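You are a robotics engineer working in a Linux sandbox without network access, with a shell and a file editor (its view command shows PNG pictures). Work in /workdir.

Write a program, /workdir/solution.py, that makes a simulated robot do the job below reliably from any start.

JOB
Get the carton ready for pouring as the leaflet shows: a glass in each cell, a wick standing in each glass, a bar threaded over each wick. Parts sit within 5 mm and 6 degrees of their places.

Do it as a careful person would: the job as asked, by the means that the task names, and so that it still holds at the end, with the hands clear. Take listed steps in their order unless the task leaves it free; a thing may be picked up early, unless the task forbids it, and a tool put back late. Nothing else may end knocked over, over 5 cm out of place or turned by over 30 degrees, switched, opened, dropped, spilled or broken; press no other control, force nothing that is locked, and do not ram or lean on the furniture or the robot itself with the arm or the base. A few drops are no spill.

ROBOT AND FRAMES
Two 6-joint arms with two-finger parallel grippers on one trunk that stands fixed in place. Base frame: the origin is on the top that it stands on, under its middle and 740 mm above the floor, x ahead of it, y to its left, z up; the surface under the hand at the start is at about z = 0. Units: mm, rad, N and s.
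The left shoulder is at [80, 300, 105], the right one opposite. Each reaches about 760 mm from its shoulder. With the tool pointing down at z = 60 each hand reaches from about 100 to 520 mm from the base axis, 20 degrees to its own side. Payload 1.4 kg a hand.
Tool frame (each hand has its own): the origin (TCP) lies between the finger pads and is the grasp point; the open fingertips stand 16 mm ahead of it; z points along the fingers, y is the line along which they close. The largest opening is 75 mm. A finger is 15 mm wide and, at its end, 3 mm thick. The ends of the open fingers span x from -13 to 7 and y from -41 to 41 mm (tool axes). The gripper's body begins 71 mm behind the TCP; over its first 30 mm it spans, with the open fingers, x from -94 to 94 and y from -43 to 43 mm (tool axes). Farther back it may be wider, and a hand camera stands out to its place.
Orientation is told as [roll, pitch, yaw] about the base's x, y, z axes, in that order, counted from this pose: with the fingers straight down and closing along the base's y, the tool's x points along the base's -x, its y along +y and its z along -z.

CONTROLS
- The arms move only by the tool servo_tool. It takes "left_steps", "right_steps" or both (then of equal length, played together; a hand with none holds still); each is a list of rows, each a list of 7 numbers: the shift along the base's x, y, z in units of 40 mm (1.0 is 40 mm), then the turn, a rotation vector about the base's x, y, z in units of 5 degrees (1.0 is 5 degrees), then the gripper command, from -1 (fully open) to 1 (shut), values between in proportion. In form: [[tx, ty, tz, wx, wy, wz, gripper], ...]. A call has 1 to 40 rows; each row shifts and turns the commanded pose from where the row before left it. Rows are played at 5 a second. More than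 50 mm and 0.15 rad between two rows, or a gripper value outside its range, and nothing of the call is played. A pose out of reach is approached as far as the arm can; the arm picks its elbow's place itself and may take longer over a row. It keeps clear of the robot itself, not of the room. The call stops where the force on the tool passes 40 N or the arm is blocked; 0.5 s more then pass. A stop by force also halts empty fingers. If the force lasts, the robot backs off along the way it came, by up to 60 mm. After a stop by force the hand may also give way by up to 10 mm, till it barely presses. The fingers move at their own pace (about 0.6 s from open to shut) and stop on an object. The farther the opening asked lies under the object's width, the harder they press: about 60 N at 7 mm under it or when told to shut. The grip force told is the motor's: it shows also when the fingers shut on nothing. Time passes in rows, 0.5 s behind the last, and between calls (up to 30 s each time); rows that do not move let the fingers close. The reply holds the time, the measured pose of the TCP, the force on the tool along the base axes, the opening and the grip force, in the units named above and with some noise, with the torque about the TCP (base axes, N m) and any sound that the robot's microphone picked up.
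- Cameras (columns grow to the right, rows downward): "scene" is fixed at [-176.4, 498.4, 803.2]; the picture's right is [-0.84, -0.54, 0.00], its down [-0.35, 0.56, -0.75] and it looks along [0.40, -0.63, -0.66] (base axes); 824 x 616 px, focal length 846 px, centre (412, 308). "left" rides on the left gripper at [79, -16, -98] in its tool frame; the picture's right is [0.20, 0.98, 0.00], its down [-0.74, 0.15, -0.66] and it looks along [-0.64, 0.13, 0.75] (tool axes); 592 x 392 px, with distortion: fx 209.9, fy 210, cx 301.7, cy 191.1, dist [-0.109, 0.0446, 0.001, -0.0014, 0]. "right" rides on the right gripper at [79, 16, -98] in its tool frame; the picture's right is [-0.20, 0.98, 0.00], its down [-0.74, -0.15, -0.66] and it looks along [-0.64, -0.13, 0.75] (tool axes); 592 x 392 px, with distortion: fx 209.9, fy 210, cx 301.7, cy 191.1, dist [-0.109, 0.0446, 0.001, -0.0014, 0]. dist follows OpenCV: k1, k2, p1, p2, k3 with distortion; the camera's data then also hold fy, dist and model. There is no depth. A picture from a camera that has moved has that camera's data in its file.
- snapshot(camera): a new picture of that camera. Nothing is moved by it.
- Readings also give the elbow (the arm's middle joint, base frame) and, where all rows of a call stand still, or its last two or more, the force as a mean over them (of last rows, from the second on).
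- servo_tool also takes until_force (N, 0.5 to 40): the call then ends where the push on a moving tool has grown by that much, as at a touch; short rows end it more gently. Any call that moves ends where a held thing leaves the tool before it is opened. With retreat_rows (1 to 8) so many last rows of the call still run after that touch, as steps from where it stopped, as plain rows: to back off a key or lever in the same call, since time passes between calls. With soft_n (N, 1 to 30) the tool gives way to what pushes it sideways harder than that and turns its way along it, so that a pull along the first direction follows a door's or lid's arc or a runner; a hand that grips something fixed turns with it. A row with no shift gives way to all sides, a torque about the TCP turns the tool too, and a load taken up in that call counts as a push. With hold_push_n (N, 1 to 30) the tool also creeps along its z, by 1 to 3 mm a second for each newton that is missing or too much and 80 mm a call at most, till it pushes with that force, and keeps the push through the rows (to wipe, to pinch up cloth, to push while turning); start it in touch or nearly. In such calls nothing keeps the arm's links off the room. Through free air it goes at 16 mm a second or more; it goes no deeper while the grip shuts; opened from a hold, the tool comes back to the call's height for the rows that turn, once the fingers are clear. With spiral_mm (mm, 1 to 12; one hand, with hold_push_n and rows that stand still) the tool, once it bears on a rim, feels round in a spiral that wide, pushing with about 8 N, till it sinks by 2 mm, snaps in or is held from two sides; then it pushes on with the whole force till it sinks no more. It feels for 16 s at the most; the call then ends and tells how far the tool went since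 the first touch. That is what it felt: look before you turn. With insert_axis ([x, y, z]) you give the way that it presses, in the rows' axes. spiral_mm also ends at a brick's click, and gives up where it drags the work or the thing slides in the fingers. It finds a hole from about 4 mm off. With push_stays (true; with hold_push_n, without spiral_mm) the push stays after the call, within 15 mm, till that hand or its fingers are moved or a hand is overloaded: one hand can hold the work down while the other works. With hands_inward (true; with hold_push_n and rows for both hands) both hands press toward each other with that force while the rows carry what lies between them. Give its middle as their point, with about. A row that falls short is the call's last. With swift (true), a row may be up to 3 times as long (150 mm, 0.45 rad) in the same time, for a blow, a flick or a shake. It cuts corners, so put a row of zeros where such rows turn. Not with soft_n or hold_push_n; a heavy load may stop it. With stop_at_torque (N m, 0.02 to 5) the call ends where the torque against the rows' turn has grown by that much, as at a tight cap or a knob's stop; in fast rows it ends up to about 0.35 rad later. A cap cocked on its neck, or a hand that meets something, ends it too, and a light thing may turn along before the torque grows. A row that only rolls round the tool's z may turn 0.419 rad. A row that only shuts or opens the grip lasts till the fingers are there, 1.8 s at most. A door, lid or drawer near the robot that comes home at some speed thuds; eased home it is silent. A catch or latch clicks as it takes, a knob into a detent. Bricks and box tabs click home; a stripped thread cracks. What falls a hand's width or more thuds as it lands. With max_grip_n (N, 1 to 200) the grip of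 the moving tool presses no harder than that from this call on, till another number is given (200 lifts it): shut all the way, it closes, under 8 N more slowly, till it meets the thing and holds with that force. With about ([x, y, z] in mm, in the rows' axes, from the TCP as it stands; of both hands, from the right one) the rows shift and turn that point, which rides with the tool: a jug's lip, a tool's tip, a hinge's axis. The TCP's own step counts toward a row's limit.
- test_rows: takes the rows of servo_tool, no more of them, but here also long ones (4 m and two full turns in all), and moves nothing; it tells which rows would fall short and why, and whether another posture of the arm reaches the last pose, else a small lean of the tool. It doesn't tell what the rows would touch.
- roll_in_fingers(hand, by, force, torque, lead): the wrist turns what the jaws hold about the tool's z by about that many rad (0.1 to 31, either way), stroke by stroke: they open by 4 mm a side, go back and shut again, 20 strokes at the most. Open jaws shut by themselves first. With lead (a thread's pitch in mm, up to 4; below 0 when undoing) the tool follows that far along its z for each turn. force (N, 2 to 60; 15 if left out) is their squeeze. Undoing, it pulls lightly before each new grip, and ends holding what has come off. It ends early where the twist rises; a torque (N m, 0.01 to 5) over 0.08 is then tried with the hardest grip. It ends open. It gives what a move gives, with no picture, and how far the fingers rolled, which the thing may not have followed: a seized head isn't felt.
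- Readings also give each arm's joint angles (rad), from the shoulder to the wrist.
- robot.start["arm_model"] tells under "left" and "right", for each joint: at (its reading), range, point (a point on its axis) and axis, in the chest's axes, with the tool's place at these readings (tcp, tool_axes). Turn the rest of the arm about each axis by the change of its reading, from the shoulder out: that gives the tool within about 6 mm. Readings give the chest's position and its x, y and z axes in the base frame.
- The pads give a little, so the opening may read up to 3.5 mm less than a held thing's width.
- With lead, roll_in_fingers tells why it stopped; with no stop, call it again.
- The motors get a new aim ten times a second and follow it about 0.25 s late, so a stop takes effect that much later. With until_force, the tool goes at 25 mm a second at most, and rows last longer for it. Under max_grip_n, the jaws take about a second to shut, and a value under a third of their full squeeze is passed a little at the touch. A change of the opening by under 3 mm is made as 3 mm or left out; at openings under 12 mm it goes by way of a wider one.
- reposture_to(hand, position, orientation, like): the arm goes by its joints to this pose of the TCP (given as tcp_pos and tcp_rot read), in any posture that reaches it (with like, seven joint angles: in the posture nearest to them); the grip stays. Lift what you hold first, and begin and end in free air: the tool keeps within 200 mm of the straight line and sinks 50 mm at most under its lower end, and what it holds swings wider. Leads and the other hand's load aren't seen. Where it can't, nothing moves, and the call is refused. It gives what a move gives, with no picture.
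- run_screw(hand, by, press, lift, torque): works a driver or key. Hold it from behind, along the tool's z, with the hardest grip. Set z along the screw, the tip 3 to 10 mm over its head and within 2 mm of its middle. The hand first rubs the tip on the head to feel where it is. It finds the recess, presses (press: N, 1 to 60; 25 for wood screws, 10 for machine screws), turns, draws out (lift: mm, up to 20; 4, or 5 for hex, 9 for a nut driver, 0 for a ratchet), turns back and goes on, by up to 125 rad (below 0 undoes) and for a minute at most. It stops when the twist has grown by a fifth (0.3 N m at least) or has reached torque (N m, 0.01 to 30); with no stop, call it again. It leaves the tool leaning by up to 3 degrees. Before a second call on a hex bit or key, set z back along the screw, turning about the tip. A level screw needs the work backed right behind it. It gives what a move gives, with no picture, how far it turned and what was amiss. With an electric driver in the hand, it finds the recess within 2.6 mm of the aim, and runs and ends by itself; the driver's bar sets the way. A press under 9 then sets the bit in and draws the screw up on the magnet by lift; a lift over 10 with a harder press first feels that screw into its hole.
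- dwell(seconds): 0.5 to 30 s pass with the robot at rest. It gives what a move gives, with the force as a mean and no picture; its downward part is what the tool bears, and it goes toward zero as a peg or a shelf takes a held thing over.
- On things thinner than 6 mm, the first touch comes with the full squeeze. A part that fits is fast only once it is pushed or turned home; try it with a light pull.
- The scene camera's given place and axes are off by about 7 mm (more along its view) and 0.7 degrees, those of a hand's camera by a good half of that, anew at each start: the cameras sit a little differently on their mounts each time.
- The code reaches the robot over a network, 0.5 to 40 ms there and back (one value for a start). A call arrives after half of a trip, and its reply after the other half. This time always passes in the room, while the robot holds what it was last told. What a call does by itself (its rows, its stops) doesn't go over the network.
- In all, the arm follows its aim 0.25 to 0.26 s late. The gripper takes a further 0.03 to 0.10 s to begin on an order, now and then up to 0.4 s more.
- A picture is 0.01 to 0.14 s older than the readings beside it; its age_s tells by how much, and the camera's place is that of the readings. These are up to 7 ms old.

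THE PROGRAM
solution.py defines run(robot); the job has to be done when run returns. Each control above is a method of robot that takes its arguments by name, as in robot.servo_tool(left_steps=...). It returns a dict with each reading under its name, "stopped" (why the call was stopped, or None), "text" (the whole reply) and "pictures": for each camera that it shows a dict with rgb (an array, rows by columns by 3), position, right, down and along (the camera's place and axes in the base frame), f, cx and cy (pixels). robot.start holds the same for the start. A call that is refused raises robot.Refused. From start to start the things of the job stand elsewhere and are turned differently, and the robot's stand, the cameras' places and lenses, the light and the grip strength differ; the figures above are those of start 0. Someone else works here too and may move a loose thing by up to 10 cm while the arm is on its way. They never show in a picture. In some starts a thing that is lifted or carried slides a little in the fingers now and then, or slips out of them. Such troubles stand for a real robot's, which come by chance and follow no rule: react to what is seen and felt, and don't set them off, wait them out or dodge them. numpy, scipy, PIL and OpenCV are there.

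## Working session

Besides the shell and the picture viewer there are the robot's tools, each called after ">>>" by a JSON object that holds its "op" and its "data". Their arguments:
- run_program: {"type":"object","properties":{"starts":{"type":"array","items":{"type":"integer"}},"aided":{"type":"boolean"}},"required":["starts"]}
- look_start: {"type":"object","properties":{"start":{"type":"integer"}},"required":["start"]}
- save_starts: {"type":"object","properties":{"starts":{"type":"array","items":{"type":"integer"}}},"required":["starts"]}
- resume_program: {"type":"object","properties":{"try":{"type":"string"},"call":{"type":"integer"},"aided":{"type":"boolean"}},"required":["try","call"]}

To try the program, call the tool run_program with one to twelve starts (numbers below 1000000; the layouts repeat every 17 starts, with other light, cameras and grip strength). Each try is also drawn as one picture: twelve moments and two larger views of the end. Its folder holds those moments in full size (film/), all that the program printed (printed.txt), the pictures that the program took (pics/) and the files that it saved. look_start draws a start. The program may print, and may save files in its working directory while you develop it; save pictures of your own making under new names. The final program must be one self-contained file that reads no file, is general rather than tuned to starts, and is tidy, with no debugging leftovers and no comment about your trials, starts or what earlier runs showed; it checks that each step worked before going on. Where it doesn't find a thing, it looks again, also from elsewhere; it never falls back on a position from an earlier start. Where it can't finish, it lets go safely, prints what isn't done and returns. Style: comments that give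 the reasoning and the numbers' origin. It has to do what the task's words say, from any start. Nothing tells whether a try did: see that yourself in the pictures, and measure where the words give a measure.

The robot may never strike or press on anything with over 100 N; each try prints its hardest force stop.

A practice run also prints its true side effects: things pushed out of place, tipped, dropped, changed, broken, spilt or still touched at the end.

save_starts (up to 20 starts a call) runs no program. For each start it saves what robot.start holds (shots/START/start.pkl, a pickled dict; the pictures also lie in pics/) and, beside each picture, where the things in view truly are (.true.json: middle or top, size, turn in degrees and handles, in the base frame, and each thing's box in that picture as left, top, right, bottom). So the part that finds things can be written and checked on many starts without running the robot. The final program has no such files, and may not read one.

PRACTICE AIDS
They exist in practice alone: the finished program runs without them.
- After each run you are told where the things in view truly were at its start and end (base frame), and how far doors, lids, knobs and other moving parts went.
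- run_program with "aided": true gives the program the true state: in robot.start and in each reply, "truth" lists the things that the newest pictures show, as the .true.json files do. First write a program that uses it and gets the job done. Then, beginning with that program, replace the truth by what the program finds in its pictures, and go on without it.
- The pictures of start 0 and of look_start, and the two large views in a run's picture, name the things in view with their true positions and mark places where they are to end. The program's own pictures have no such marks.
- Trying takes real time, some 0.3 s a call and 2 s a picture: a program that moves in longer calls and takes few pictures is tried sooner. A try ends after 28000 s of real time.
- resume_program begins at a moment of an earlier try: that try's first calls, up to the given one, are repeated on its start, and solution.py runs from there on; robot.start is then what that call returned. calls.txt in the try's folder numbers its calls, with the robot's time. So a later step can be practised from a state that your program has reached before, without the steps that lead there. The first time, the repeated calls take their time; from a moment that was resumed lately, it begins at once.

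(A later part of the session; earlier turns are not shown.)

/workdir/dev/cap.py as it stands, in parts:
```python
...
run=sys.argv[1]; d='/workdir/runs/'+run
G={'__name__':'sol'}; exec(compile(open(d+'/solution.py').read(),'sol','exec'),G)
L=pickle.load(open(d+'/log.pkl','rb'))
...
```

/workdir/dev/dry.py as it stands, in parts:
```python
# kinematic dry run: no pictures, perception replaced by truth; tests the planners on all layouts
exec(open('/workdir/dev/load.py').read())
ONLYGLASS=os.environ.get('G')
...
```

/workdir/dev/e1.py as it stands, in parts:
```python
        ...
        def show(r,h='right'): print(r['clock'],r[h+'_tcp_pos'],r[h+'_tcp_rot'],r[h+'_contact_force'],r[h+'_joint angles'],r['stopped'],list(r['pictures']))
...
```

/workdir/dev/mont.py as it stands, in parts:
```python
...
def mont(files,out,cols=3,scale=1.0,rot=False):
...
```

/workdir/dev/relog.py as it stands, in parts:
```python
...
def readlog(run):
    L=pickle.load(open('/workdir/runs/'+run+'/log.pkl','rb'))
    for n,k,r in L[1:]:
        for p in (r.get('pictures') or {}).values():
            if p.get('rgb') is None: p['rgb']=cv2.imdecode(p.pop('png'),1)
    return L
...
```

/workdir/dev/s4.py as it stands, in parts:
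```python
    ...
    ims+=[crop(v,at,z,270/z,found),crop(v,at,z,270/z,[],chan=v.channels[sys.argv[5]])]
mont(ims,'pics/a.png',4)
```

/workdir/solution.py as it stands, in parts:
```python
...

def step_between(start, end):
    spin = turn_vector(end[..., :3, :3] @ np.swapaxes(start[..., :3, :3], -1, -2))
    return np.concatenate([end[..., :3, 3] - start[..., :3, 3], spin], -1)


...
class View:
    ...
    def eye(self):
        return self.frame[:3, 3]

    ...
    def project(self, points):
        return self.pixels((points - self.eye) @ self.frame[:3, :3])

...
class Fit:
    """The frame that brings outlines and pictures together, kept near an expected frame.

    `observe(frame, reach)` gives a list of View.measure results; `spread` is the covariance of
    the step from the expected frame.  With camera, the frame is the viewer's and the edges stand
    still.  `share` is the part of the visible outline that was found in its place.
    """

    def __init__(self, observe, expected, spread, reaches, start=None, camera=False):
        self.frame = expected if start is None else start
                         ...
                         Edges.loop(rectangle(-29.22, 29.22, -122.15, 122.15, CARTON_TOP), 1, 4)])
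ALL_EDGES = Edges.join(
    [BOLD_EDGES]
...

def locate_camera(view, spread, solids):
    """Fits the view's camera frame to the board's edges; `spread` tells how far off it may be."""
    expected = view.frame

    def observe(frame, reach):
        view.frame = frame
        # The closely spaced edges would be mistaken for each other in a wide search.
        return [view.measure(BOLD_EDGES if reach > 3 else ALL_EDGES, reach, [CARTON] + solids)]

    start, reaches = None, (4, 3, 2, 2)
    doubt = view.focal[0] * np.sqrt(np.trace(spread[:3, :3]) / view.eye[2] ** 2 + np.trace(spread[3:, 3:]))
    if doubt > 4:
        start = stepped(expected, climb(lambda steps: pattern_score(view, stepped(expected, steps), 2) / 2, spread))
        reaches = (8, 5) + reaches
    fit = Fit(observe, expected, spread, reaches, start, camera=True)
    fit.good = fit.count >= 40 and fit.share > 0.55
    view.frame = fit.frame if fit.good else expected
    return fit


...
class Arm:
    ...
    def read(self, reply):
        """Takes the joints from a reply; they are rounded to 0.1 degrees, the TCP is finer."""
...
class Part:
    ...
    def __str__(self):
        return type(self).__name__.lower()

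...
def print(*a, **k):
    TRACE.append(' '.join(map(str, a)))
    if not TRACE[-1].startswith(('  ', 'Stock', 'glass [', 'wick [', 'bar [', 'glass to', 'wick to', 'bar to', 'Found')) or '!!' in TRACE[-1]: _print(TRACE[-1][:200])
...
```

View /workdir/runs/016_start33/film.png

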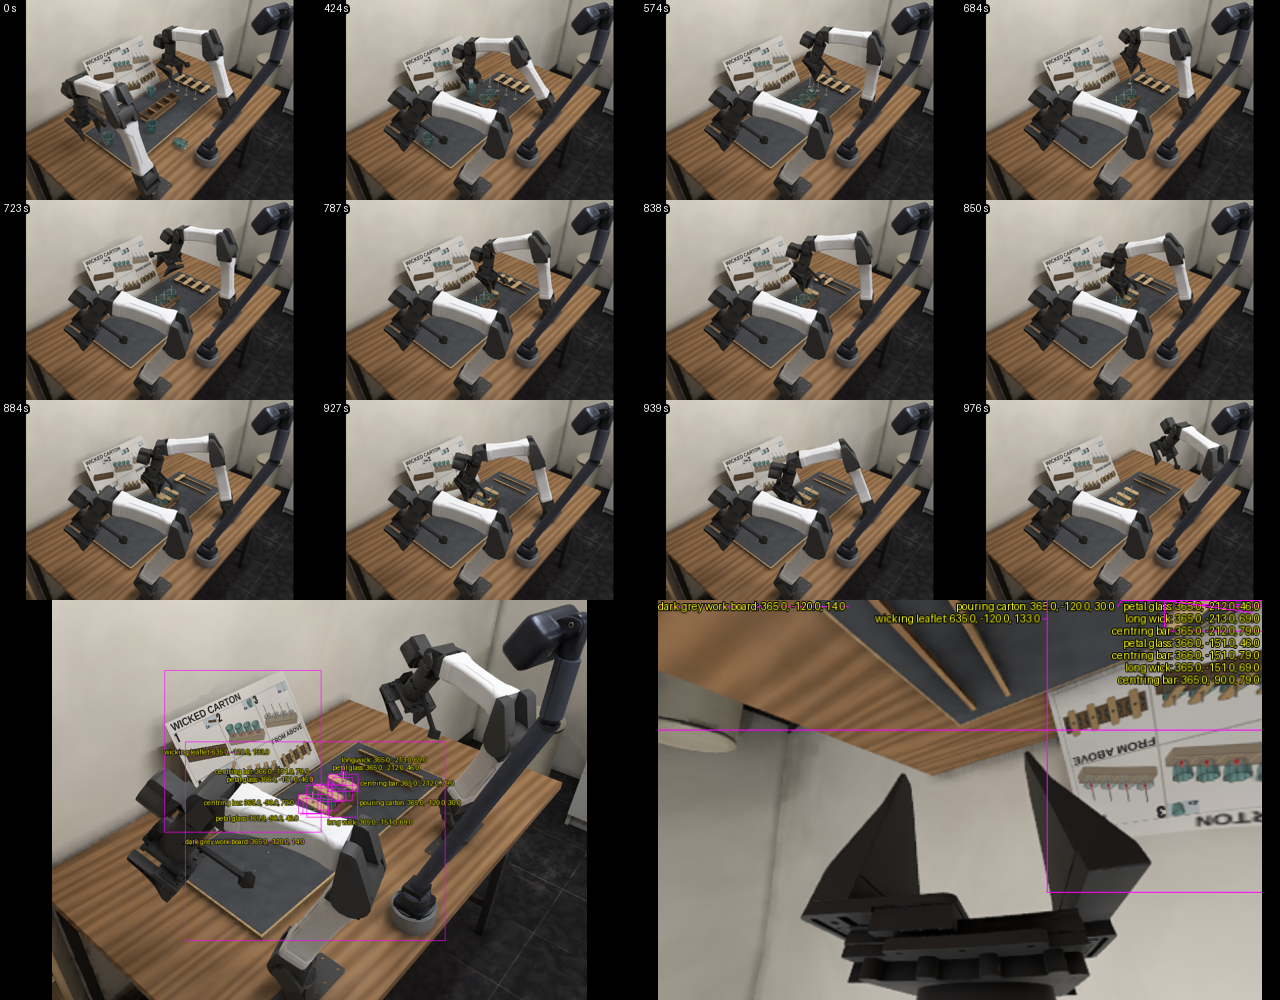

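```bash
cd /workdir; export OMP_NUM_THREADS=1; cat > dev/loc.py <<'E'
# replays a run up to call N with its own (or, with SRC=1, the present) code, logging every locate; loc.py run N show...
import sys,pickle,os,glob,cv2,numpy as np
sys.path.insert(0,'/workdir/dev'); from mont import mont
run=sys.argv[1]; d='/workdir/runs/'+run; N=int(sys.argv[2]); SHOW=list(map(int,sys.argv[3:]))
G={'__name__':'sol'}; exec(compile(open(d+'/solution.py').read(),'sol','exec'),G)
L=pickle.load(open(d+'/log.pkl','rb'))
class End(BaseException): pass
class Replay:
    class Refused(Exception): pass
    def __init__(s): s.start=L[0][2]; s.i=0
    def __getattr__(s,name):
        def call(**k):
            s.i+=1
            if s.i>N: raise End
            n,kk,r=L[s.i]; assert n==name,(s.i,n,name)
            if r.get('pictures'): r=dict(r,pictures={c:dict(p,rgb=cv2.imdecode(p['png'],1)) for c,p in r['pictures'].items()})
            return r
        return call
R=Replay(); IM={}
osnap=G['Arm'].snapshot
def snap(self): v=osnap(self); v.n=R.i; return v
G['Arm'].snapshot=snap
olc=G['locate_camera']
def lc(view,spread,solids):
    e=view.frame.copy(); f=olc(view,spread,solids); n=getattr(view,'n',-R.i); st=G['step_between'](e,f.frame)
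    if not os.environ.get('Q'): print(n,'good' if f.good else 'BAD',f.count,'%.2f'%f.share,'eye',view.eye.round(0),'step',st[:3].round(1),np.degrees(st[3:]).round(1),'grey',np.round(view.grey))
    if n in SHOW:
        im=cv2.resize(view.rgb[...,::-1].copy(),None,fx=1.4*592/view.rgb.shape[1],fy=1.4*592/view.rgb.shape[1],interpolation=cv2.INTER_CUBIC); s=1.4*592/view.rgb.shape[1]
        for q in view.project(G['ALL_EDGES'].points): cv2.circle(im,(int((q[0]+.5)*s),int((q[1]+.5)*s)),1,(0,0,255),-1)
        cv2.putText(im,str(n),(4,16),0,.55,(0,255,255),1); IM[n]=im
    return f
G['locate_camera']=lc
try: G['run'](R)
except End: pass
if IM: mont(list(IM.values()),'pics/a.png',2)
E
python3 dev/loc.py 016_start35 18 3 5 7 9 | cut -c1-130
```

```text
0 good 635 0.71 eye [-528.  923.  996.] step [-15.2 -22.6  -2. ] [ 0.7 -0.6  0.6] grey [65. 64. 66.]
3 good 181 0.58 eye [-15. 386. 241.] step [ 30.3 -35.9  -0.6] [ 2.4  2.5 -2.6] grey [70. 73. 78.]
5 good 69 0.56 eye [ 32. 476. 247.] step [-3.7 -4.7 -4. ] [ 0.5 -0.2  0.2] grey [69. 70. 75.]
7 BAD 133 0.52 eye [-174.  396.  235.] step [-6.  -6.4  8.8] [-0.9 -0.1 -0.2] grey [68. 70. 74.]
9 BAD 76 0.35 eye [-104.  297.  234.] step [ 1.2  1.8 -1. ] [ 1.1 -0.1 -0.3] grey [63. 65. 69.]
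11 BAD 140 0.26 eye [-208.  249.  240.] step [ -1.7 -10.4   8.9] [-0.8  0.6 -1.8] grey [65. 67. 71.]
13 good 253 0.65 eye [-156.  105.  247.] step [-27.3   7.   -3.4] [-1.2 -4.3  0.6] grey [61. 62. 66.]
15 good 173 0.92 eye [-48. 125. 251.] step [ -6.9 -18.5   3.5] [ 0.2 -2.7  0.5] grey [64. 66. 70.]
17 good 300 0.59 eye [-226.  151.  233.] step [-2.6 -2.4 -3.4] [ 0.5 -0.7  0. ] grey [61. 62. 66.]
3 good 178 0.74 eye [-17. 386. 240.] step [ 2.5 -0.7  1.3] [0.1 0.1 0. ] grey [70. 72. 77.]
5 good 99 0.58 eye [ 33. 475. 247.] step [-1.1 -1.  -1.1] [-0.1  0.3  0.3] grey [69. 70. 74.]
7 BAD 104 0.29 eye [-178.  414.  224.] step [ 0.5 -0.3  0.2] [-0.1 -0.1 -0.4] grey [70. 72. 76.]
9 good 247 0.58 eye [-122.  308.  229.] step [-0.3 -0.6  0.6] [-0.3 -0.2  0.1] grey [63. 65. 68.]
11 BAD 160 0.26 eye [-221.  257.  230.] step [-0.3  1.  -0.5] [ 0.1 -0.5 -0.7] grey [65. 66. 70.]
13 good 306 0.67 eye [-156.   97.  248.] step [-3.7 -0.1 -0.2] [-0.3 -0.  -0.6] grey [58. 60. 63.]
15 good 184 0.92 eye [-47. 126. 252.] step [-2.4 -1.1 -0.1] [0.1 0.  0.2] grey [63. 64. 69.]
17 good 377 0.58 eye [-227.  151.  232.] step [ 3.2 -0.8 -2.1] [ 0.1 -0.6 -0.2] grey [61. 62. 66.]
3 good 193 0.55 eye [-27. 388. 236.] step [ 2.8 -0.2 -0. ] [ 0.4 -0.3 -0.3] grey [70. 72. 77.]
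5 good 118 0.65 eye [ 26. 474. 247.] step [-0.6 -1.6 -0.8] [-0.3  0.   0.1] grey [68. 70. 75.]
7 BAD 144 0.38 eye [-184.  411.  220.] step [-0.4 -0.3  0.1] [-0.5 -0.3 -0.1] grey [70. 72. 75.]
9 good 246 0.58 eye [-125.  306.  227.] step [ 0.  -0.5  0.3] [-0.3 -0.1  0.2] grey [63. 64. 68.]
11 BAD 273 0.43 eye [-225.  254.  227.] step [-1.7  2.7 -0.8] [ 0.  -0.8 -1.1] grey [65. 67. 70.]
13 good 300 0.66 eye [-156.   95.  247.] step [-2.5 -0.   0.2] [-0.2  0.  -0.6] grey [58. 60. 63.]
15 good 185 0.93 eye [-48. 125. 251.] step [-1.  -0.7 -0.4] [0.1 0.  0.1] grey [63. 64. 69.]
17 good 380 0.59 eye [-227.  150.  231.] step [ 1.5 -0.4 -1.4] [ 0.1 -0.3 -0.1] grey [61. 62. 66.]
calls 19 pictures 8 clock 39.0 cpu 5
```

View /workdir/pics/a.png

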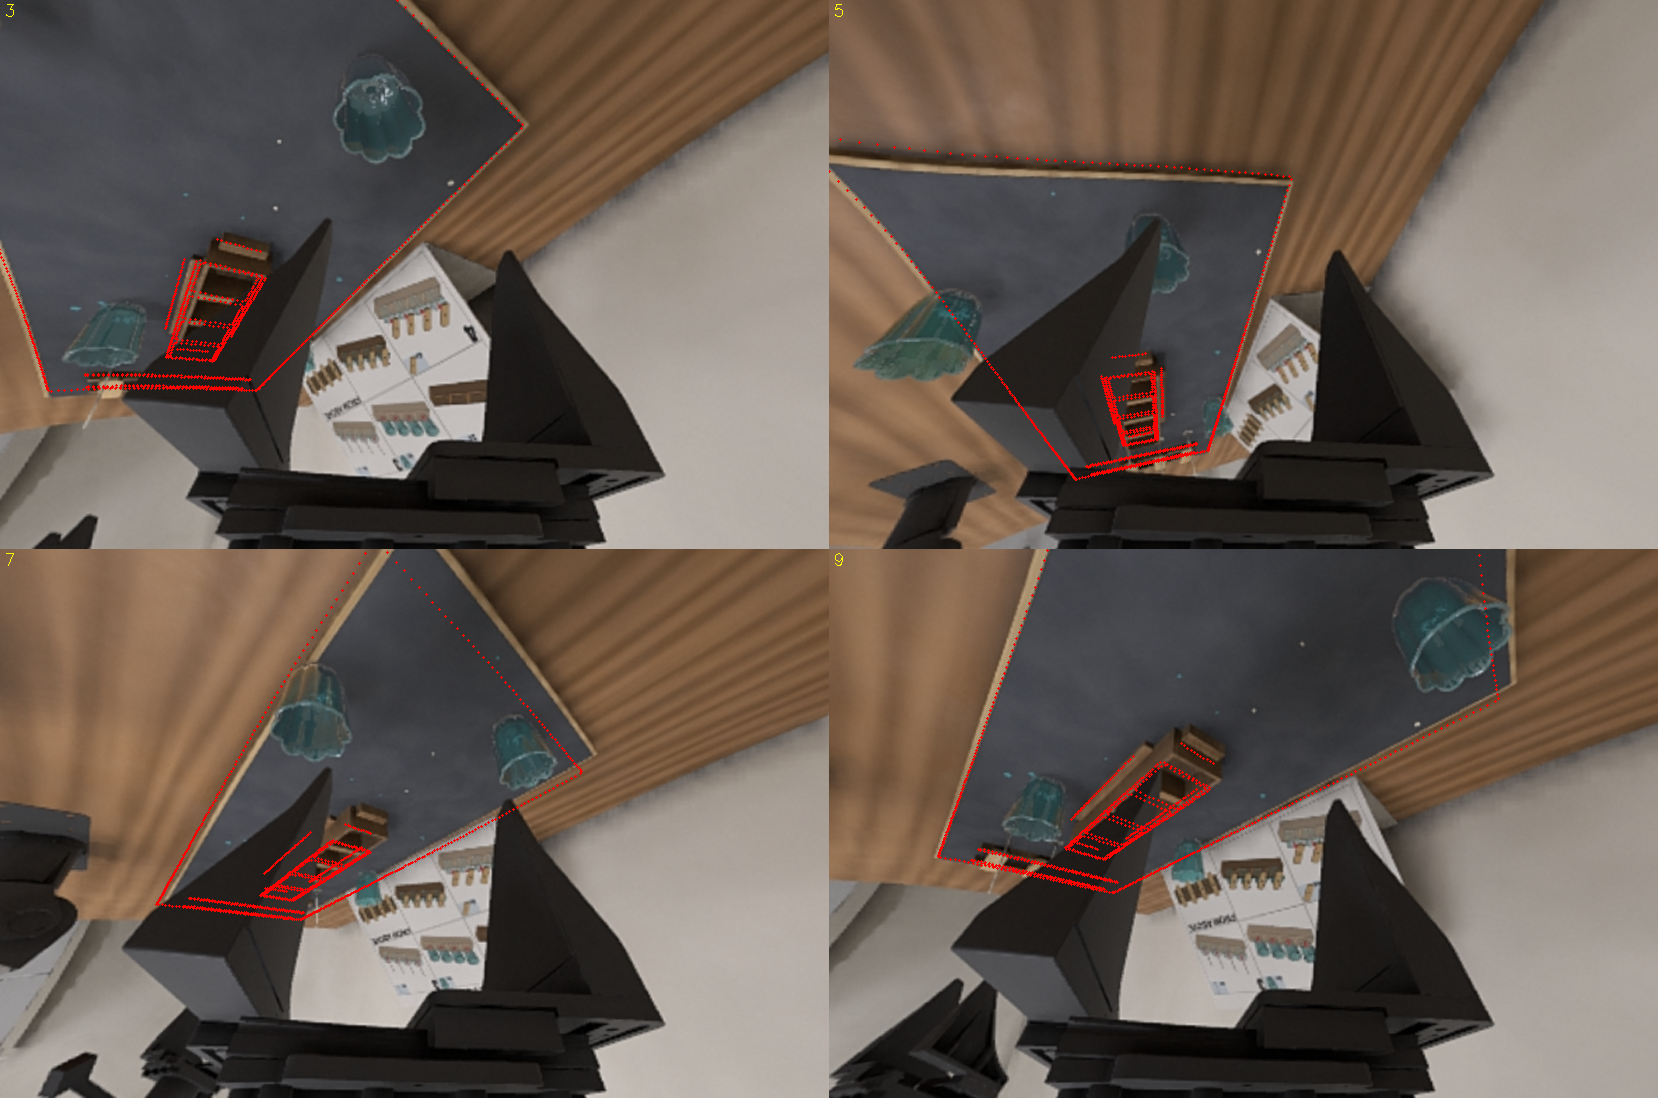

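```bash
cd /workdir; wc -l src/*.py dev/*.py; cat src/10_base.py src/20_view.py
```

```text
   151 src/10_base.py
   249 src/20_view.py
   101 src/30_board.py
   470 src/40_arm.py
   396 src/50_parts.py
   209 src/60_room.py
   383 src/70_job.py
    15 dev/an1.py
    10 dev/an2.py
    33 dev/arm0.py
    30 dev/base0.py
    34 dev/c1.py
    12 dev/c2.py
     5 dev/cache.py
    20 dev/cam.py
    38 dev/cap.py
    16 dev/d2.py
    46 dev/dry.py
    28 dev/e1.py
    61 dev/e2.py
    29 dev/e3.py
     8 dev/ed.py
    12 dev/f1.py
    26 dev/f2.py
    16 dev/g1.py
    16 dev/g2.py
    44 dev/g3.py
    29 dev/g4.py
     9 dev/g5.py
    21 dev/g6.py
     8 dev/g7.py
    14 dev/g8.py
    48 dev/kin.py
    35 dev/l1.py
    23 dev/l2.py
    16 dev/load.py
    35 dev/loc.py
    24 dev/mkviews.py
    16 dev/mont.py
    11 dev/p1.py
    10 dev/p2.py
     5 dev/r1.py
     9 dev/r2.py
    20 dev/r3.py
    45 dev/relog.py
    10 dev/s1.py
    24 dev/s2.py
    12 dev/s3.py
     9 dev/s4.py
    11 dev/s5.py
    26 dev/sk.py
    14 dev/t1.py
    11 dev/t2.py
    32 dev/t3.py
    44 dev/t4.py
    24 dev/t5.py
    46 dev/t6.py
    17 dev/t7.py
     9 dev/t8.py
    18 dev/t9.py
    17 dev/tb.py
     8 dev/tb0.py
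    37 dev/tb1.py
    12 dev/tb2.py
    17 dev/tb3.py
    29 dev/tb4.py
    21 dev/tb5.py
   111 dev/trk0.py
    10 dev/tv.py
     3 dev/v1.py
    60 dev/wrap.py
    21 dev/x1.py
    12 dev/x2.py
  3501 total
"""Gets the carton ready for pouring: four glasses, then four wicks, then four bars.

The arms read several millimetres and degrees off, while a bar's hole clears its wick by only
2 mm.  So the hand cameras do the measuring: every picture is located against the edges of the
work board and the carton, and these fixes keep an error model of each arm up to date.  Each part
is then measured where it lies, once more in the fingers, and again where it was put.

Lengths are in mm and angles in rad.  Places are told in the board's frame: the origin is on the
table under the board's middle, x points to the leaflet, y away from the rack of bars, z up.
"""

import contextlib
import itertools

import cv2
import numpy as np
from scipy.spatial.transform import Rotation

# ------------------------------------------------------------------------------------------------
# Geometry.  A frame is a 4 x 4 matrix; a step is a shift and a rotation vector in outer axes.
# All helpers also take stacks of them.
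# ------------------------------------------------------------------------------------------------

X, Y, Z = np.eye(3)


class Trouble(Exception):
    """A step did not work out; the text tells why."""


def turn(vector):
    vector = np.asarray(vector, float)
    return Rotation.from_rotvec(vector.reshape(-1, 3)).as_matrix().reshape(vector.shape + (3,))


def turn_vector(matrix):
    return Rotation.from_matrix(matrix.reshape(-1, 3, 3)).as_rotvec().reshape(matrix.shape[:-1])


def frame_of(rotation=np.eye(3), place=(0, 0, 0)):
    rotation, place = np.asarray(rotation, float), np.asarray(place, float)
    frame = np.zeros(np.broadcast_shapes(rotation.shape[:-2], place.shape[:-1]) + (4, 4))
    frame[..., :3, :3], frame[..., :3, 3], frame[..., 3, 3] = rotation, place, 1
    return frame


def axes_frame(axes, place):
    """The frame with these three rounded axes, made square again."""
    return frame_of(turn(turn_vector(np.array(axes, float).T)), place)


def spun(angle, place=(0, 0, 0)):
    return frame_of(turn(np.multiply.outer(angle, Z)), place)


def shifted(frame, shift):
    return frame_of(frame[..., :3, :3], frame[..., :3, 3] + shift)


def stepped(frame, step):
    return frame_of(turn(step[..., 3:]) @ frame[..., :3, :3], frame[..., :3, 3] + step[..., :3])


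def step_between(start, end):
    spin = turn_vector(end[..., :3, :3] @ np.swapaxes(start[..., :3, :3], -1, -2))
    return np.concatenate([end[..., :3, 3] - start[..., :3, 3], spin], -1)


def carried(frame, points):
    """Points given in a frame, told in the outer one."""
    return points @ np.swapaxes(frame[..., :3, :3], -1, -2) + frame[..., None, :3, 3]


def inverse(frame):
    return np.linalg.inv(frame)


def length(vectors):
    return np.linalg.norm(vectors, axis=-1)


def unit(vectors):
    return vectors / (length(vectors)[..., None] + 1e-12)


def grid(*ranges):
    return np.stack(np.meshgrid(*ranges, indexing="ij"), -1).reshape(-1, len(ranges)).astype(float)


def ring(radius, z, count):
    angle = np.arange(count) * 2 * np.pi / count
    return np.stack([radius * np.cos(angle), radius * np.sin(angle), z + 0 * angle], -1)


def tilt_of(frame):
    return np.arccos(np.clip(frame[..., 2, 2], -1, 1))


def heading_of(frame):
    return np.arctan2(frame[..., 1, 0], frame[..., 0, 0])


class Solid:
    """A box with these half sizes, or a cone (half height, lower and upper radius) along z.

    A cone with a wall thickness is a tube.
    """

    def __init__(self, frame, size, cone=False, wall=np.inf):
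        self.frame, self.size, self.cone, self.wall = frame, np.array(size, float), cone, wall

    @classmethod
    def between(cls, low, high):
        return cls(frame_of(place=np.add(low, high) / 2), np.subtract(high, low) / 2)

    @property
    def corners(self):
        halves = [self.size[1:].max()] * 2 + [self.size[0]] if self.cone else self.size
        return carried(self.frame, grid(*np.outer(halves, [-1, 1])))

    def distance(self, points):
        local = (points - self.frame[:3, 3]) @ self.frame[:3, :3]
        if self.cone:
            half, lower, upper = self.size
            outside = np.hypot(local[..., 0], local[..., 1]) - np.interp(local[..., 2], [-half, half], [lower, upper])
            beyond = np.stack([np.maximum(outside, -outside - self.wall), np.abs(local[..., 2]) - half], -1)
        else:
            beyond = np.abs(local) - self.size
        return length(np.maximum(beyond, 0)) + np.minimum(beyond.max(-1), 0)

    def hides(self, eye, points):
        """Which of the points lie behind this solid (a cone counts as a cylinder)."""
        start = (eye - self.frame[:3, 3]) @ self.frame[:3, :3]
        ray = (points - eye) @ self.frame[:3, :3] + 1e-9
        if self.cone:
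            half, radius = self.size[0], self.size[1:].max()
            flat = (ray[..., :2] ** 2).sum(-1)
            middle = -(ray[..., :2] @ start[:2]) / flat
            spread = np.sqrt(np.maximum(middle ** 2 - (start[:2] @ start[:2] - radius ** 2) / flat, 0))
            one = np.stack([middle - spread, (-half - start[2]) / ray[..., 2]], -1)
            other = np.stack([middle + spread, (half - start[2]) / ray[..., 2]], -1)
        else:
            one, other = (-self.size - start) / ray, (self.size - start) / ray
        enters, leaves = np.minimum(one, other).max(-1), np.maximum(one, other).min(-1)
        hidden = (enters < leaves) & (enters < 0.997) & (leaves > 0)
        if np.isfinite(self.wall):
            # One can look into a tube by its end.
            hidden &= (one[..., 0] > enters - 1e-9) | (other[..., 0] < np.minimum(leaves + 1e-9, 1))
        return hidden


# ------------------------------------------------------------------------------------------------
# Pictures, and fitting known outlines to them
# ------------------------------------------------------------------------------------------------

class Edges:
    """Points on edges, with the edge's direction and the side on which the channel is higher.

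    In the channel "colour" any change counts.  With ridge, the points lie on a thin line that is
    higher than both of its sides.  A soft edge is known only to so many mm.
    """

    def __init__(self, points, along, high, channel="warm", ridge=False, soft=0):
        self.points = np.asarray(points, float)
        self.along = np.broadcast_to(along, self.points.shape)
        self.high = np.broadcast_to(high, self.points.shape)
        self.kind = self.channel, self.ridge, self.soft = channel, ridge, soft

    @classmethod
    def line(cls, start, end, high, spacing, trim=2.5, **kind):
        start, end = np.array(start, float), np.array(end, float)
        span = length(end - start)
        places = np.linspace(trim, span - trim, max(2, int(span / spacing)))
        return cls(start + np.outer(places, unit(end - start)), unit(end - start), high, **kind)

    @classmethod
    def loop(cls, corners, inward, spacing, **kind):
        """A level polygon, given anticlockwise; inward is 1 if its inside is higher, else -1."""
        corners = np.array(corners, float)
        return cls.join([cls.line(a, b, inward * np.cross(Z, unit(b - a)), spacing, **kind)
                         for a, b in zip(corners, np.roll(corners, -1, 0))])

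    @classmethod
    def join(cls, parts):
        return cls(*(np.concatenate([getattr(part, name) for part in parts])
                     for name in ("points", "along", "high")), *parts[0].kind)

    def placed(self, frame):
        rotation = frame[:3, :3].T
        return Edges(carried(frame, self.points), self.along @ rotation, self.high @ rotation, *self.kind)

    def only(self, keep):
        return Edges(self.points[keep], self.along[keep], self.high[keep], *self.kind)


def rectangle(x0, x1, y0, y1, z):
    return [(x0, y0, z), (x1, y0, z), (x1, y1, z), (x0, y1, z)]


class View:
    """One picture with its camera's frame; `covered` marks the pixels of the camera's own hand."""

    def __init__(self, picture, frame):
        self.rgb = np.asarray(picture["rgb"])
        self.focal = np.array([picture["f"], picture.get("fy", picture["f"])])
        self.centre = np.array([picture["cx"], picture["cy"]])
        self.distortion = np.asarray(picture.get("dist", np.zeros(5)), float)
        self.frame = frame
        self.covered = np.zeros(self.rgb.shape[:2], np.uint8)
        self.channels = {}

    @property
    def eye(self):
        return self.frame[:3, 3]

    def pixels(self, local):
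        """Where points given in the camera's own axes appear; those behind it land far outside."""
        depth = np.maximum(local[..., 2], 1e-3)
        x, y = np.clip(local[..., 0] / depth, -4, 4), np.clip(local[..., 1] / depth, -4, 4)
        x = np.where(local[..., 2] < 10, 4, x)
        k1, k2, p1, p2, k3 = self.distortion
        r2 = x * x + y * y
        gain = 1 + r2 * (k1 + r2 * (k2 + r2 * k3))
        bent = [x * gain + 2 * p1 * x * y + p2 * (r2 + 2 * x * x),
                y * gain + p1 * (r2 + 2 * y * y) + 2 * p2 * x * y]
        return np.stack(bent, -1) * self.focal + self.centre

    def detail(self, points):
        """Pixels per mm at these points."""
        return self.focal[0] / length(points - self.eye)

    def project(self, points):
        return self.pixels((points - self.eye) @ self.frame[:3, :3])

    def sample(self, image, pixels):
        """Bilinear samples of an image, or of the channel with that name."""
        image = self.channels[image] if isinstance(image, str) else image
        count = pixels.size // 2
        # cv2.remap wants a map of under 32767 columns and rows.
        flat = np.zeros((count // 1024 + 1, 1024, 2), np.float32)
        flat.reshape(-1, 2)[:count] = pixels.reshape(-1, 2)
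        values = cv2.remap(image, flat, None, cv2.INTER_LINEAR, borderMode=cv2.BORDER_REPLICATE)
        return values.reshape((-1,) + image.shape[2:])[:count].reshape(pixels.shape[:-1] + image.shape[2:])

    def shows(self, pixels, margin=3):
        height, width = self.covered.shape
        inside = ((pixels >= margin) & (pixels <= [width - 1 - margin, height - 1 - margin])).all(-1)
        return inside & (self.sample(self.covered, pixels) == 0)

    def cover(self, points, margin):
        """Marks the convex outline of these points, widened by so many pixels, as hidden."""
        pixels = np.clip(self.project(points), -2000, 2000)
        outline = cv2.convexHull(np.round(pixels).astype(np.int32))
        cv2.fillConvexPoly(self.covered, outline, 1)
        if margin:
            cv2.polylines(self.covered, [outline], True, 1, 2 * margin)

    def balance(self, grey):
        """Makes the channels, with colours told as multiples of the board's dark grey.

        That takes out exposure and colour cast.  Edges are sought in linear light (gamma 2.2),
        in which the lens's blur does not shift them.
        """
        self.grey = grey
        red, green, blue = np.moveaxis(self.rgb / np.asarray(grey, np.float32), -1, 0).astype(np.float32)
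        total = red + green + blue + 0.3
        wood, teal = (cv2.GaussianBlur(1.5 * excess / total, (0, 0), 0.8) for excess in (red - blue, green - red))

        # Highlights streak a glass; closing the gaps leaves only its outline.
        body = cv2.morphologyEx(teal, cv2.MORPH_CLOSE, cv2.getStructuringElement(cv2.MORPH_ELLIPSE, (7, 7)))

        def thin(image, size):
            return cv2.morphologyEx(image, cv2.MORPH_TOPHAT, np.ones((size, size), np.uint8))

        def likeness(image, low, high, blur):
            return cv2.GaussianBlur(np.clip((image - low) / (high - low), 0, 1), (0, 0), blur)

        self.channels = {
            "warm": (red ** 2.2 - blue ** 2.2) / 2.2,
            "light": ((red + green + blue) / 3) ** 2.2 / 2.2,
            "colour": np.dstack([red, green, blue]) ** 2.2 / 2.2,
            "grey": (red + green + blue) / 3,
            "blue": blue,
            "pale": blue ** 2.2 / 2.2,
            "wood": wood,
            "teal": 4 * np.clip(body, -0.02, 0.07),
            # From 0 to 1, how much a pixel looks like each thing.  Glass reads 0.1 to 0.2 in teal and
            # its rim 0.3 to 0.8 over its sides in blue; a wick reads 1 over its sides; a bar reads 2
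            # to 2.5 in green, the table 1.5; paper reads 2.5 in blue.
            "glass": likeness(body, 0.02, 0.08, 1),
            "rim": likeness(thin(blue, 5), 0.12, 0.4, 1) * likeness(teal, -0.04, 0.02, 1),
            "wick": likeness(cv2.dilate(thin(np.minimum(red, 2 * blue - red), 9), None), 0.3, 0.7, 0.7),
            "bar": likeness(np.minimum(green, 12 * wood), 1.4, 2, 1),
            "paper": likeness(blue, 1.4, 2, 1),
        }

    def measure(self, edges, reach, solids=()):
        """Seeks each visible edge point up to `reach` pixels to either side.

        Returns the points, how many pixels the edge moves per mm that they move, how many pixels
        off it was found, a weight from 0 (no edge there) to 1, and whether it is soft.  For a
        soft edge a "pixel" is as wide as its doubt.
        """
        pixels = self.project(edges.points)
        seen = self.shows(pixels, 4)
        for solid in solids:
            # Teal does not stand out against another glass, so that spoils an edge from behind, too.
            depth = 6 if edges.channel == "teal" and solid.cone else 1
            seen &= ~solid.hides(self.eye, self.eye + depth * (edges.points - self.eye))
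        edges, pixels = edges.only(seen), pixels[seen]
        slope = (self.project(edges.points[:, None] + 0.1 * np.eye(3)) - pixels[:, None]) / 0.1
        along = unit(np.einsum("ni,nij->nj", edges.along, slope))
        across = along[:, ::-1] * [-1, 1]
        across *= np.where(np.einsum("ni,nij,nj->n", edges.high, slope, across) < 0, -1, 1)[:, None]
        slope = np.einsum("nij,nj->ni", slope, across)
        coarse = np.hypot(1, edges.soft * length(slope))[:, None]
        offsets = np.arange(-reach - 2, reach + 2.01, 0.5)
        spots = (pixels[:, None, None] + offsets[:, None, None] * (coarse * across)[:, None, None]
                 + np.array([-1.2, 0, 1.2])[:, None] * along[:, None, None])
        profile = self.sample(edges.channel, spots).mean(2)
        if edges.ridge:
            # The bright side of a mere step must not pass for a ridge.
            left, right = profile[:, :-8], profile[:, 8:]
            response = profile[:, 4:-4] - (left + right) / 2 - 0.4 * np.abs(left - right)
        else:
            response = profile[:, 6:-2] - profile[:, 2:-6]
        rising = np.ones(response.shape[:2])
        if response.ndim == 3:
            rising, response = np.sign(response.sum(2)), length(response) / np.sqrt(3)
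        offsets = offsets[4:-4]
        best = np.argmax(response * (1 - 0.3 * (offsets / reach) ** 2), 1)
        inner = np.clip(best, 1, len(offsets) - 2)
        before, peak, after = (response[np.arange(len(best)), inner + k] for k in (-1, 0, 1))
        vertex = 0.5 * (before - after) / np.minimum(before - 2 * peak + after, -1e-6)
        # A bright side blooms by about 0.2 px.  The grain makes steps of up to 0.06.
        found = offsets[inner] + 0.5 * np.clip(vertex, -1, 1) + (0 if edges.ridge else 0.2 * rising[np.arange(len(best)), best])
        weight = np.clip((peak - 0.06) / 0.2, 0, 1) * (best == inner)
        return edges.points, slope / coarse, found, weight, np.full(len(found), edges.soft > 0)


# Neighbouring edge points err alike (bevels, shading), so each counts as 0.6 px off, about three
# times their scatter.
EDGE_ERROR = 0.6


class Fit:
    """The frame that brings outlines and pictures together, kept near an expected frame.

    `observe(frame, reach)` gives a list of View.measure results; `spread` is the covariance of
    the step from the expected frame.  With camera, the frame is the viewer's and the edges stand
    still.  `share` is the part of the visible outline that was found in its place.
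    """

    def __init__(self, observe, expected, spread, reaches, start=None, camera=False):
        self.frame = expected if start is None else start
        prior = np.linalg.inv(spread)
        for reach in reaches:
            points, slope, found, strength, soft = map(np.concatenate, zip(*observe(self.frame, reach)))
            effect = np.hstack([slope, np.cross(points - self.frame[:3, 3], slope)]) * (-1 if camera else 1)
            pull = prior @ step_between(self.frame, expected)
            step = np.zeros(6)
            for scale in np.maximum(reach / np.array([1, 1.7, 3, 5]), 0.6):
                weight = strength / (1 + ((found - effect @ step) / scale) ** 2) ** 2 / EDGE_ERROR ** 2
                self.information = effect.T @ (weight[:, None] * effect)
                step = np.linalg.solve(self.information + prior, effect.T @ (weight * found) + pull)
            self.frame = stepped(self.frame, step)
        rest = found - effect @ step
        there = (np.abs(rest) < 1) & (strength > 0.2)
        self.count = there.sum()
        self.share = max(there[~soft].sum() / max((~soft).sum(), 10), 0.8 * there[soft].sum() / max(soft.sum(), 16))
        self.merit = np.sum(np.minimum(2 * strength, 1) / (1 + (rest / 0.7) ** 2)) / max(len(rest), 10)
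        self.spread = np.linalg.inv(self.information + prior)
        # What the pictures say by themselves; the weak extra term keeps unseen directions still.
        self.scatter = np.linalg.inv(self.information + np.diag([1e-3] * 3 + [10] * 3))
        self.unbiased = stepped(self.frame, self.scatter @ effect.T @ (weight * rest))


def spread_of(shift, spin, rotation=np.eye(3), lever=np.zeros(3)):
    """The covariance of a step with these standard deviations along and about the given axes.

    The lever leads from the point about which it turns to the frame that makes the step.
    """
    effect = np.kron(np.eye(2), rotation)
    effect[:3, 3:] = np.cross(rotation.T, lever).T
    deviations = np.concatenate([np.broadcast_to(shift, 3), np.broadcast_to(spin, 3)])
    return effect @ np.diag(deviations ** 2.0) @ effect.T


def climb(score, spread, rounds=6, count=300):
    """The step that scores best, by drawing steps and narrowing in on the best tenth of them."""
    chance = np.random.default_rng(0)
    prior, middle = np.linalg.inv(spread), np.zeros(len(spread))
    for _ in range(rounds):
        steps = chance.multivariate_normal(middle, spread, count, method="cholesky")
        merit = score(steps) - 0.5 * np.einsum("ni,ij,nj->n", steps, prior, steps)
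        best = steps[np.argsort(-merit)[:count // 10]]
        middle, spread = best.mean(0), np.cov(best.T) + 0.15 * spread
    return middle
```

```bash
cd /workdir; cat src/30_board.py
```

```text
# ------------------------------------------------------------------------------------------------
# The work board and what is fixed on it.  Sizes were measured in the hand cameras' pictures;
# outlines are those of the flat top faces, which bevels make up to 0.8 mm smaller.
# ------------------------------------------------------------------------------------------------

BOARD_TOP = 13.0
MAT = np.array([155.1, 375.5])              # half sizes of the grey face; a 5 mm wooden rim follows
CELLS = [-93.0, -31.0, 31.0, 93.0]          # y of the 51 mm cells' middles
CELL_FLOOR = 16.0
CARTON_TOP = 46.0
RAIL_TOP = 25.0

TABLE = Solid.between((-900, -1200, -50), (900, 1200, 0))
BOARD = Solid.between((-160, -380, -50), (160, 380, BOARD_TOP))
CARTON = Solid.between((-29.2, -122.1, 0), (29.2, 122.1, CARTON_TOP - 0.5))
STOPS = [Solid.between((-40, -87, 0), (40, 87, 20)), Solid.between((-22, -135, 0), (22, 135, 26.5))]
RAILS = [Solid.between((-114, y - 3.2, 0), (114, y + 3.2, RAIL_TOP - 0.8)) for y in (-325.2, -265.2)]

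BOLD_EDGES = Edges.join([Edges.loop(rectangle(-MAT[0], MAT[0], -MAT[1], MAT[1], BOARD_TOP), -1, 6),
                         Edges.loop(rectangle(-29.22, 29.22, -122.15, 122.15, CARTON_TOP), 1, 4)])
ALL_EDGES = Edges.join(
    [BOLD_EDGES]
    + [Edges.loop(rectangle(-25.8, 25.8, max(y - 26.35, -118.8), min(y + 26.35, 118.8), 45.8), -1, 5)
       for y in CELLS]
    + [Edges.loop(rectangle(-114.2, 114.2, y - 3.2, y + 3.2, 24.5), 1, 5) for y in (-325.2, -265.2)]
    + [Edges.line((40.1 * s, -85, 20.4), (40.1 * s, 85, 20.4), -s * X, 5) for s in (-1, 1)]
    + [Edges.line((-22, 135 * s, 26.85), (22, 135 * s, 26.85), -s * Y, 4) for s in (-1, 1)])


def wood_pattern():
    """Points just inside and outside the board's and the carton's outline: 1 on wood, -1 on grey."""
    loops = [(rectangle(-149, 149, -369, 369, BOARD_TOP), 14, -1), (rectangle(-163, 163, -383, 383, 8), 14, 1),
             (rectangle(-22, 22, -116, 116, 44), 6, 1), (rectangle(-52, 52, -146, 146, 20), 8, -1),
             (rectangle(-100, 100, -325, -265, RAIL_TOP), 12, 1), (rectangle(-100, 100, 265, 325, RAIL_TOP), 12, -1)]
    points = [Edges.loop(corners, 1, spacing).points for corners, spacing, _ in loops]
    return np.concatenate(points), np.concatenate([np.full(len(p), loop[2]) for p, loop in zip(points, loops)])


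PATTERN, PATTERN_SIGN = wood_pattern()


def board_grey(view):
    """The colour of the board's grey face in this view, or None if too little of it shows."""
    pixels = view.project(grid(np.linspace(-140, 140, 30), np.linspace(-360, 360, 70), [BOARD_TOP]))
    colours = view.sample(cv2.blur(view.rgb, (5, 5)), pixels[view.shows(pixels)]).astype(float)
    neutral = np.abs(colours[:, :2] - colours[:, 2:]).max(1, initial=0) < 0.1 * colours.sum(1)
    colours = colours[neutral & (colours.sum(1) > 90) & (colours.sum(1) < 400)]
    return np.median(colours, 0) if len(colours) > 40 else None


def pattern_score(view, frames, blur):
    """How well the pattern of wood and grey fits if the camera had each of these frames."""
    # Wood reads 0.3 to 0.45 in its channel, the grey face 0.
    wood = cv2.GaussianBlur(np.clip(view.channels["wood"] / 0.28, 0, 1) - 0.5, (0, 0), blur)
    pixels = view.pixels(carried(inverse(frames), PATTERN))
    return (view.sample(wood, pixels) * view.shows(pixels)) @ PATTERN_SIGN


def locate_camera(view, spread, solids):
    """Fits the view's camera frame to the board's edges; `spread` tells how far off it may be."""
    expected = view.frame

    def observe(frame, reach):
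        view.frame = frame
        # The closely spaced edges would be mistaken for each other in a wide search.
        return [view.measure(BOLD_EDGES if reach > 3 else ALL_EDGES, reach, [CARTON] + solids)]

    start, reaches = None, (4, 3, 2, 2)
    doubt = view.focal[0] * np.sqrt(np.trace(spread[:3, :3]) / view.eye[2] ** 2 + np.trace(spread[3:, 3:]))
    if doubt > 4:
        start = stepped(expected, climb(lambda steps: pattern_score(view, stepped(expected, steps), 2) / 2, spread))
        reaches = (8, 5) + reaches
    fit = Fit(observe, expected, spread, reaches, start, camera=True)
    fit.good = fit.count >= 40 and fit.share > 0.55
    view.frame = fit.frame if fit.good else expected
    return fit


def find_board(picture):
    """The scene camera's view, located on the board, and the robot's base in the board's frame."""
    given = axes_frame([picture[name] for name in ("right", "down", "along")], picture["position"])
    view = View(picture, given)
    view.balance((70, 70, 70))
    # The board lies somewhere before the robot, with the rack on its right-hand side.
    places = grid(np.arange(200, 520, 14), np.arange(-400, 260, 14), np.radians(np.arange(-40, 41, 4)))
    boards = spun(places[:, 2], places * [1, 1, 0])
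    scores = np.concatenate([pattern_score(view, inverse(part) @ given, 3) for part in np.array_split(boards, 20)])
    view.frame = inverse(boards[np.argmax(scores)]) @ given
    grey = board_grey(view)
    if grey is None:
        raise Trouble("the scene camera does not show the work board")
    view.balance(grey)
    # The board's doubt (12 mm, 2 degrees) swings the camera round it; its own is 7 mm, 0.7 degrees.
    spread = spread_of((12, 12, 1), (0.002, 0.002, 0.035), lever=view.eye) + spread_of(10, 0.012)
    locate_camera(view, spread, [])
    board = given @ inverse(view.frame)
    # The board lies flat, so its middle is slid along the line of sight on to the table.
    sight = board[:3, 3] - given[:3, 3]
    return view, inverse(spun(heading_of(board), board[:3, 3] - sight * board[2, 3] / sight[2]))
```

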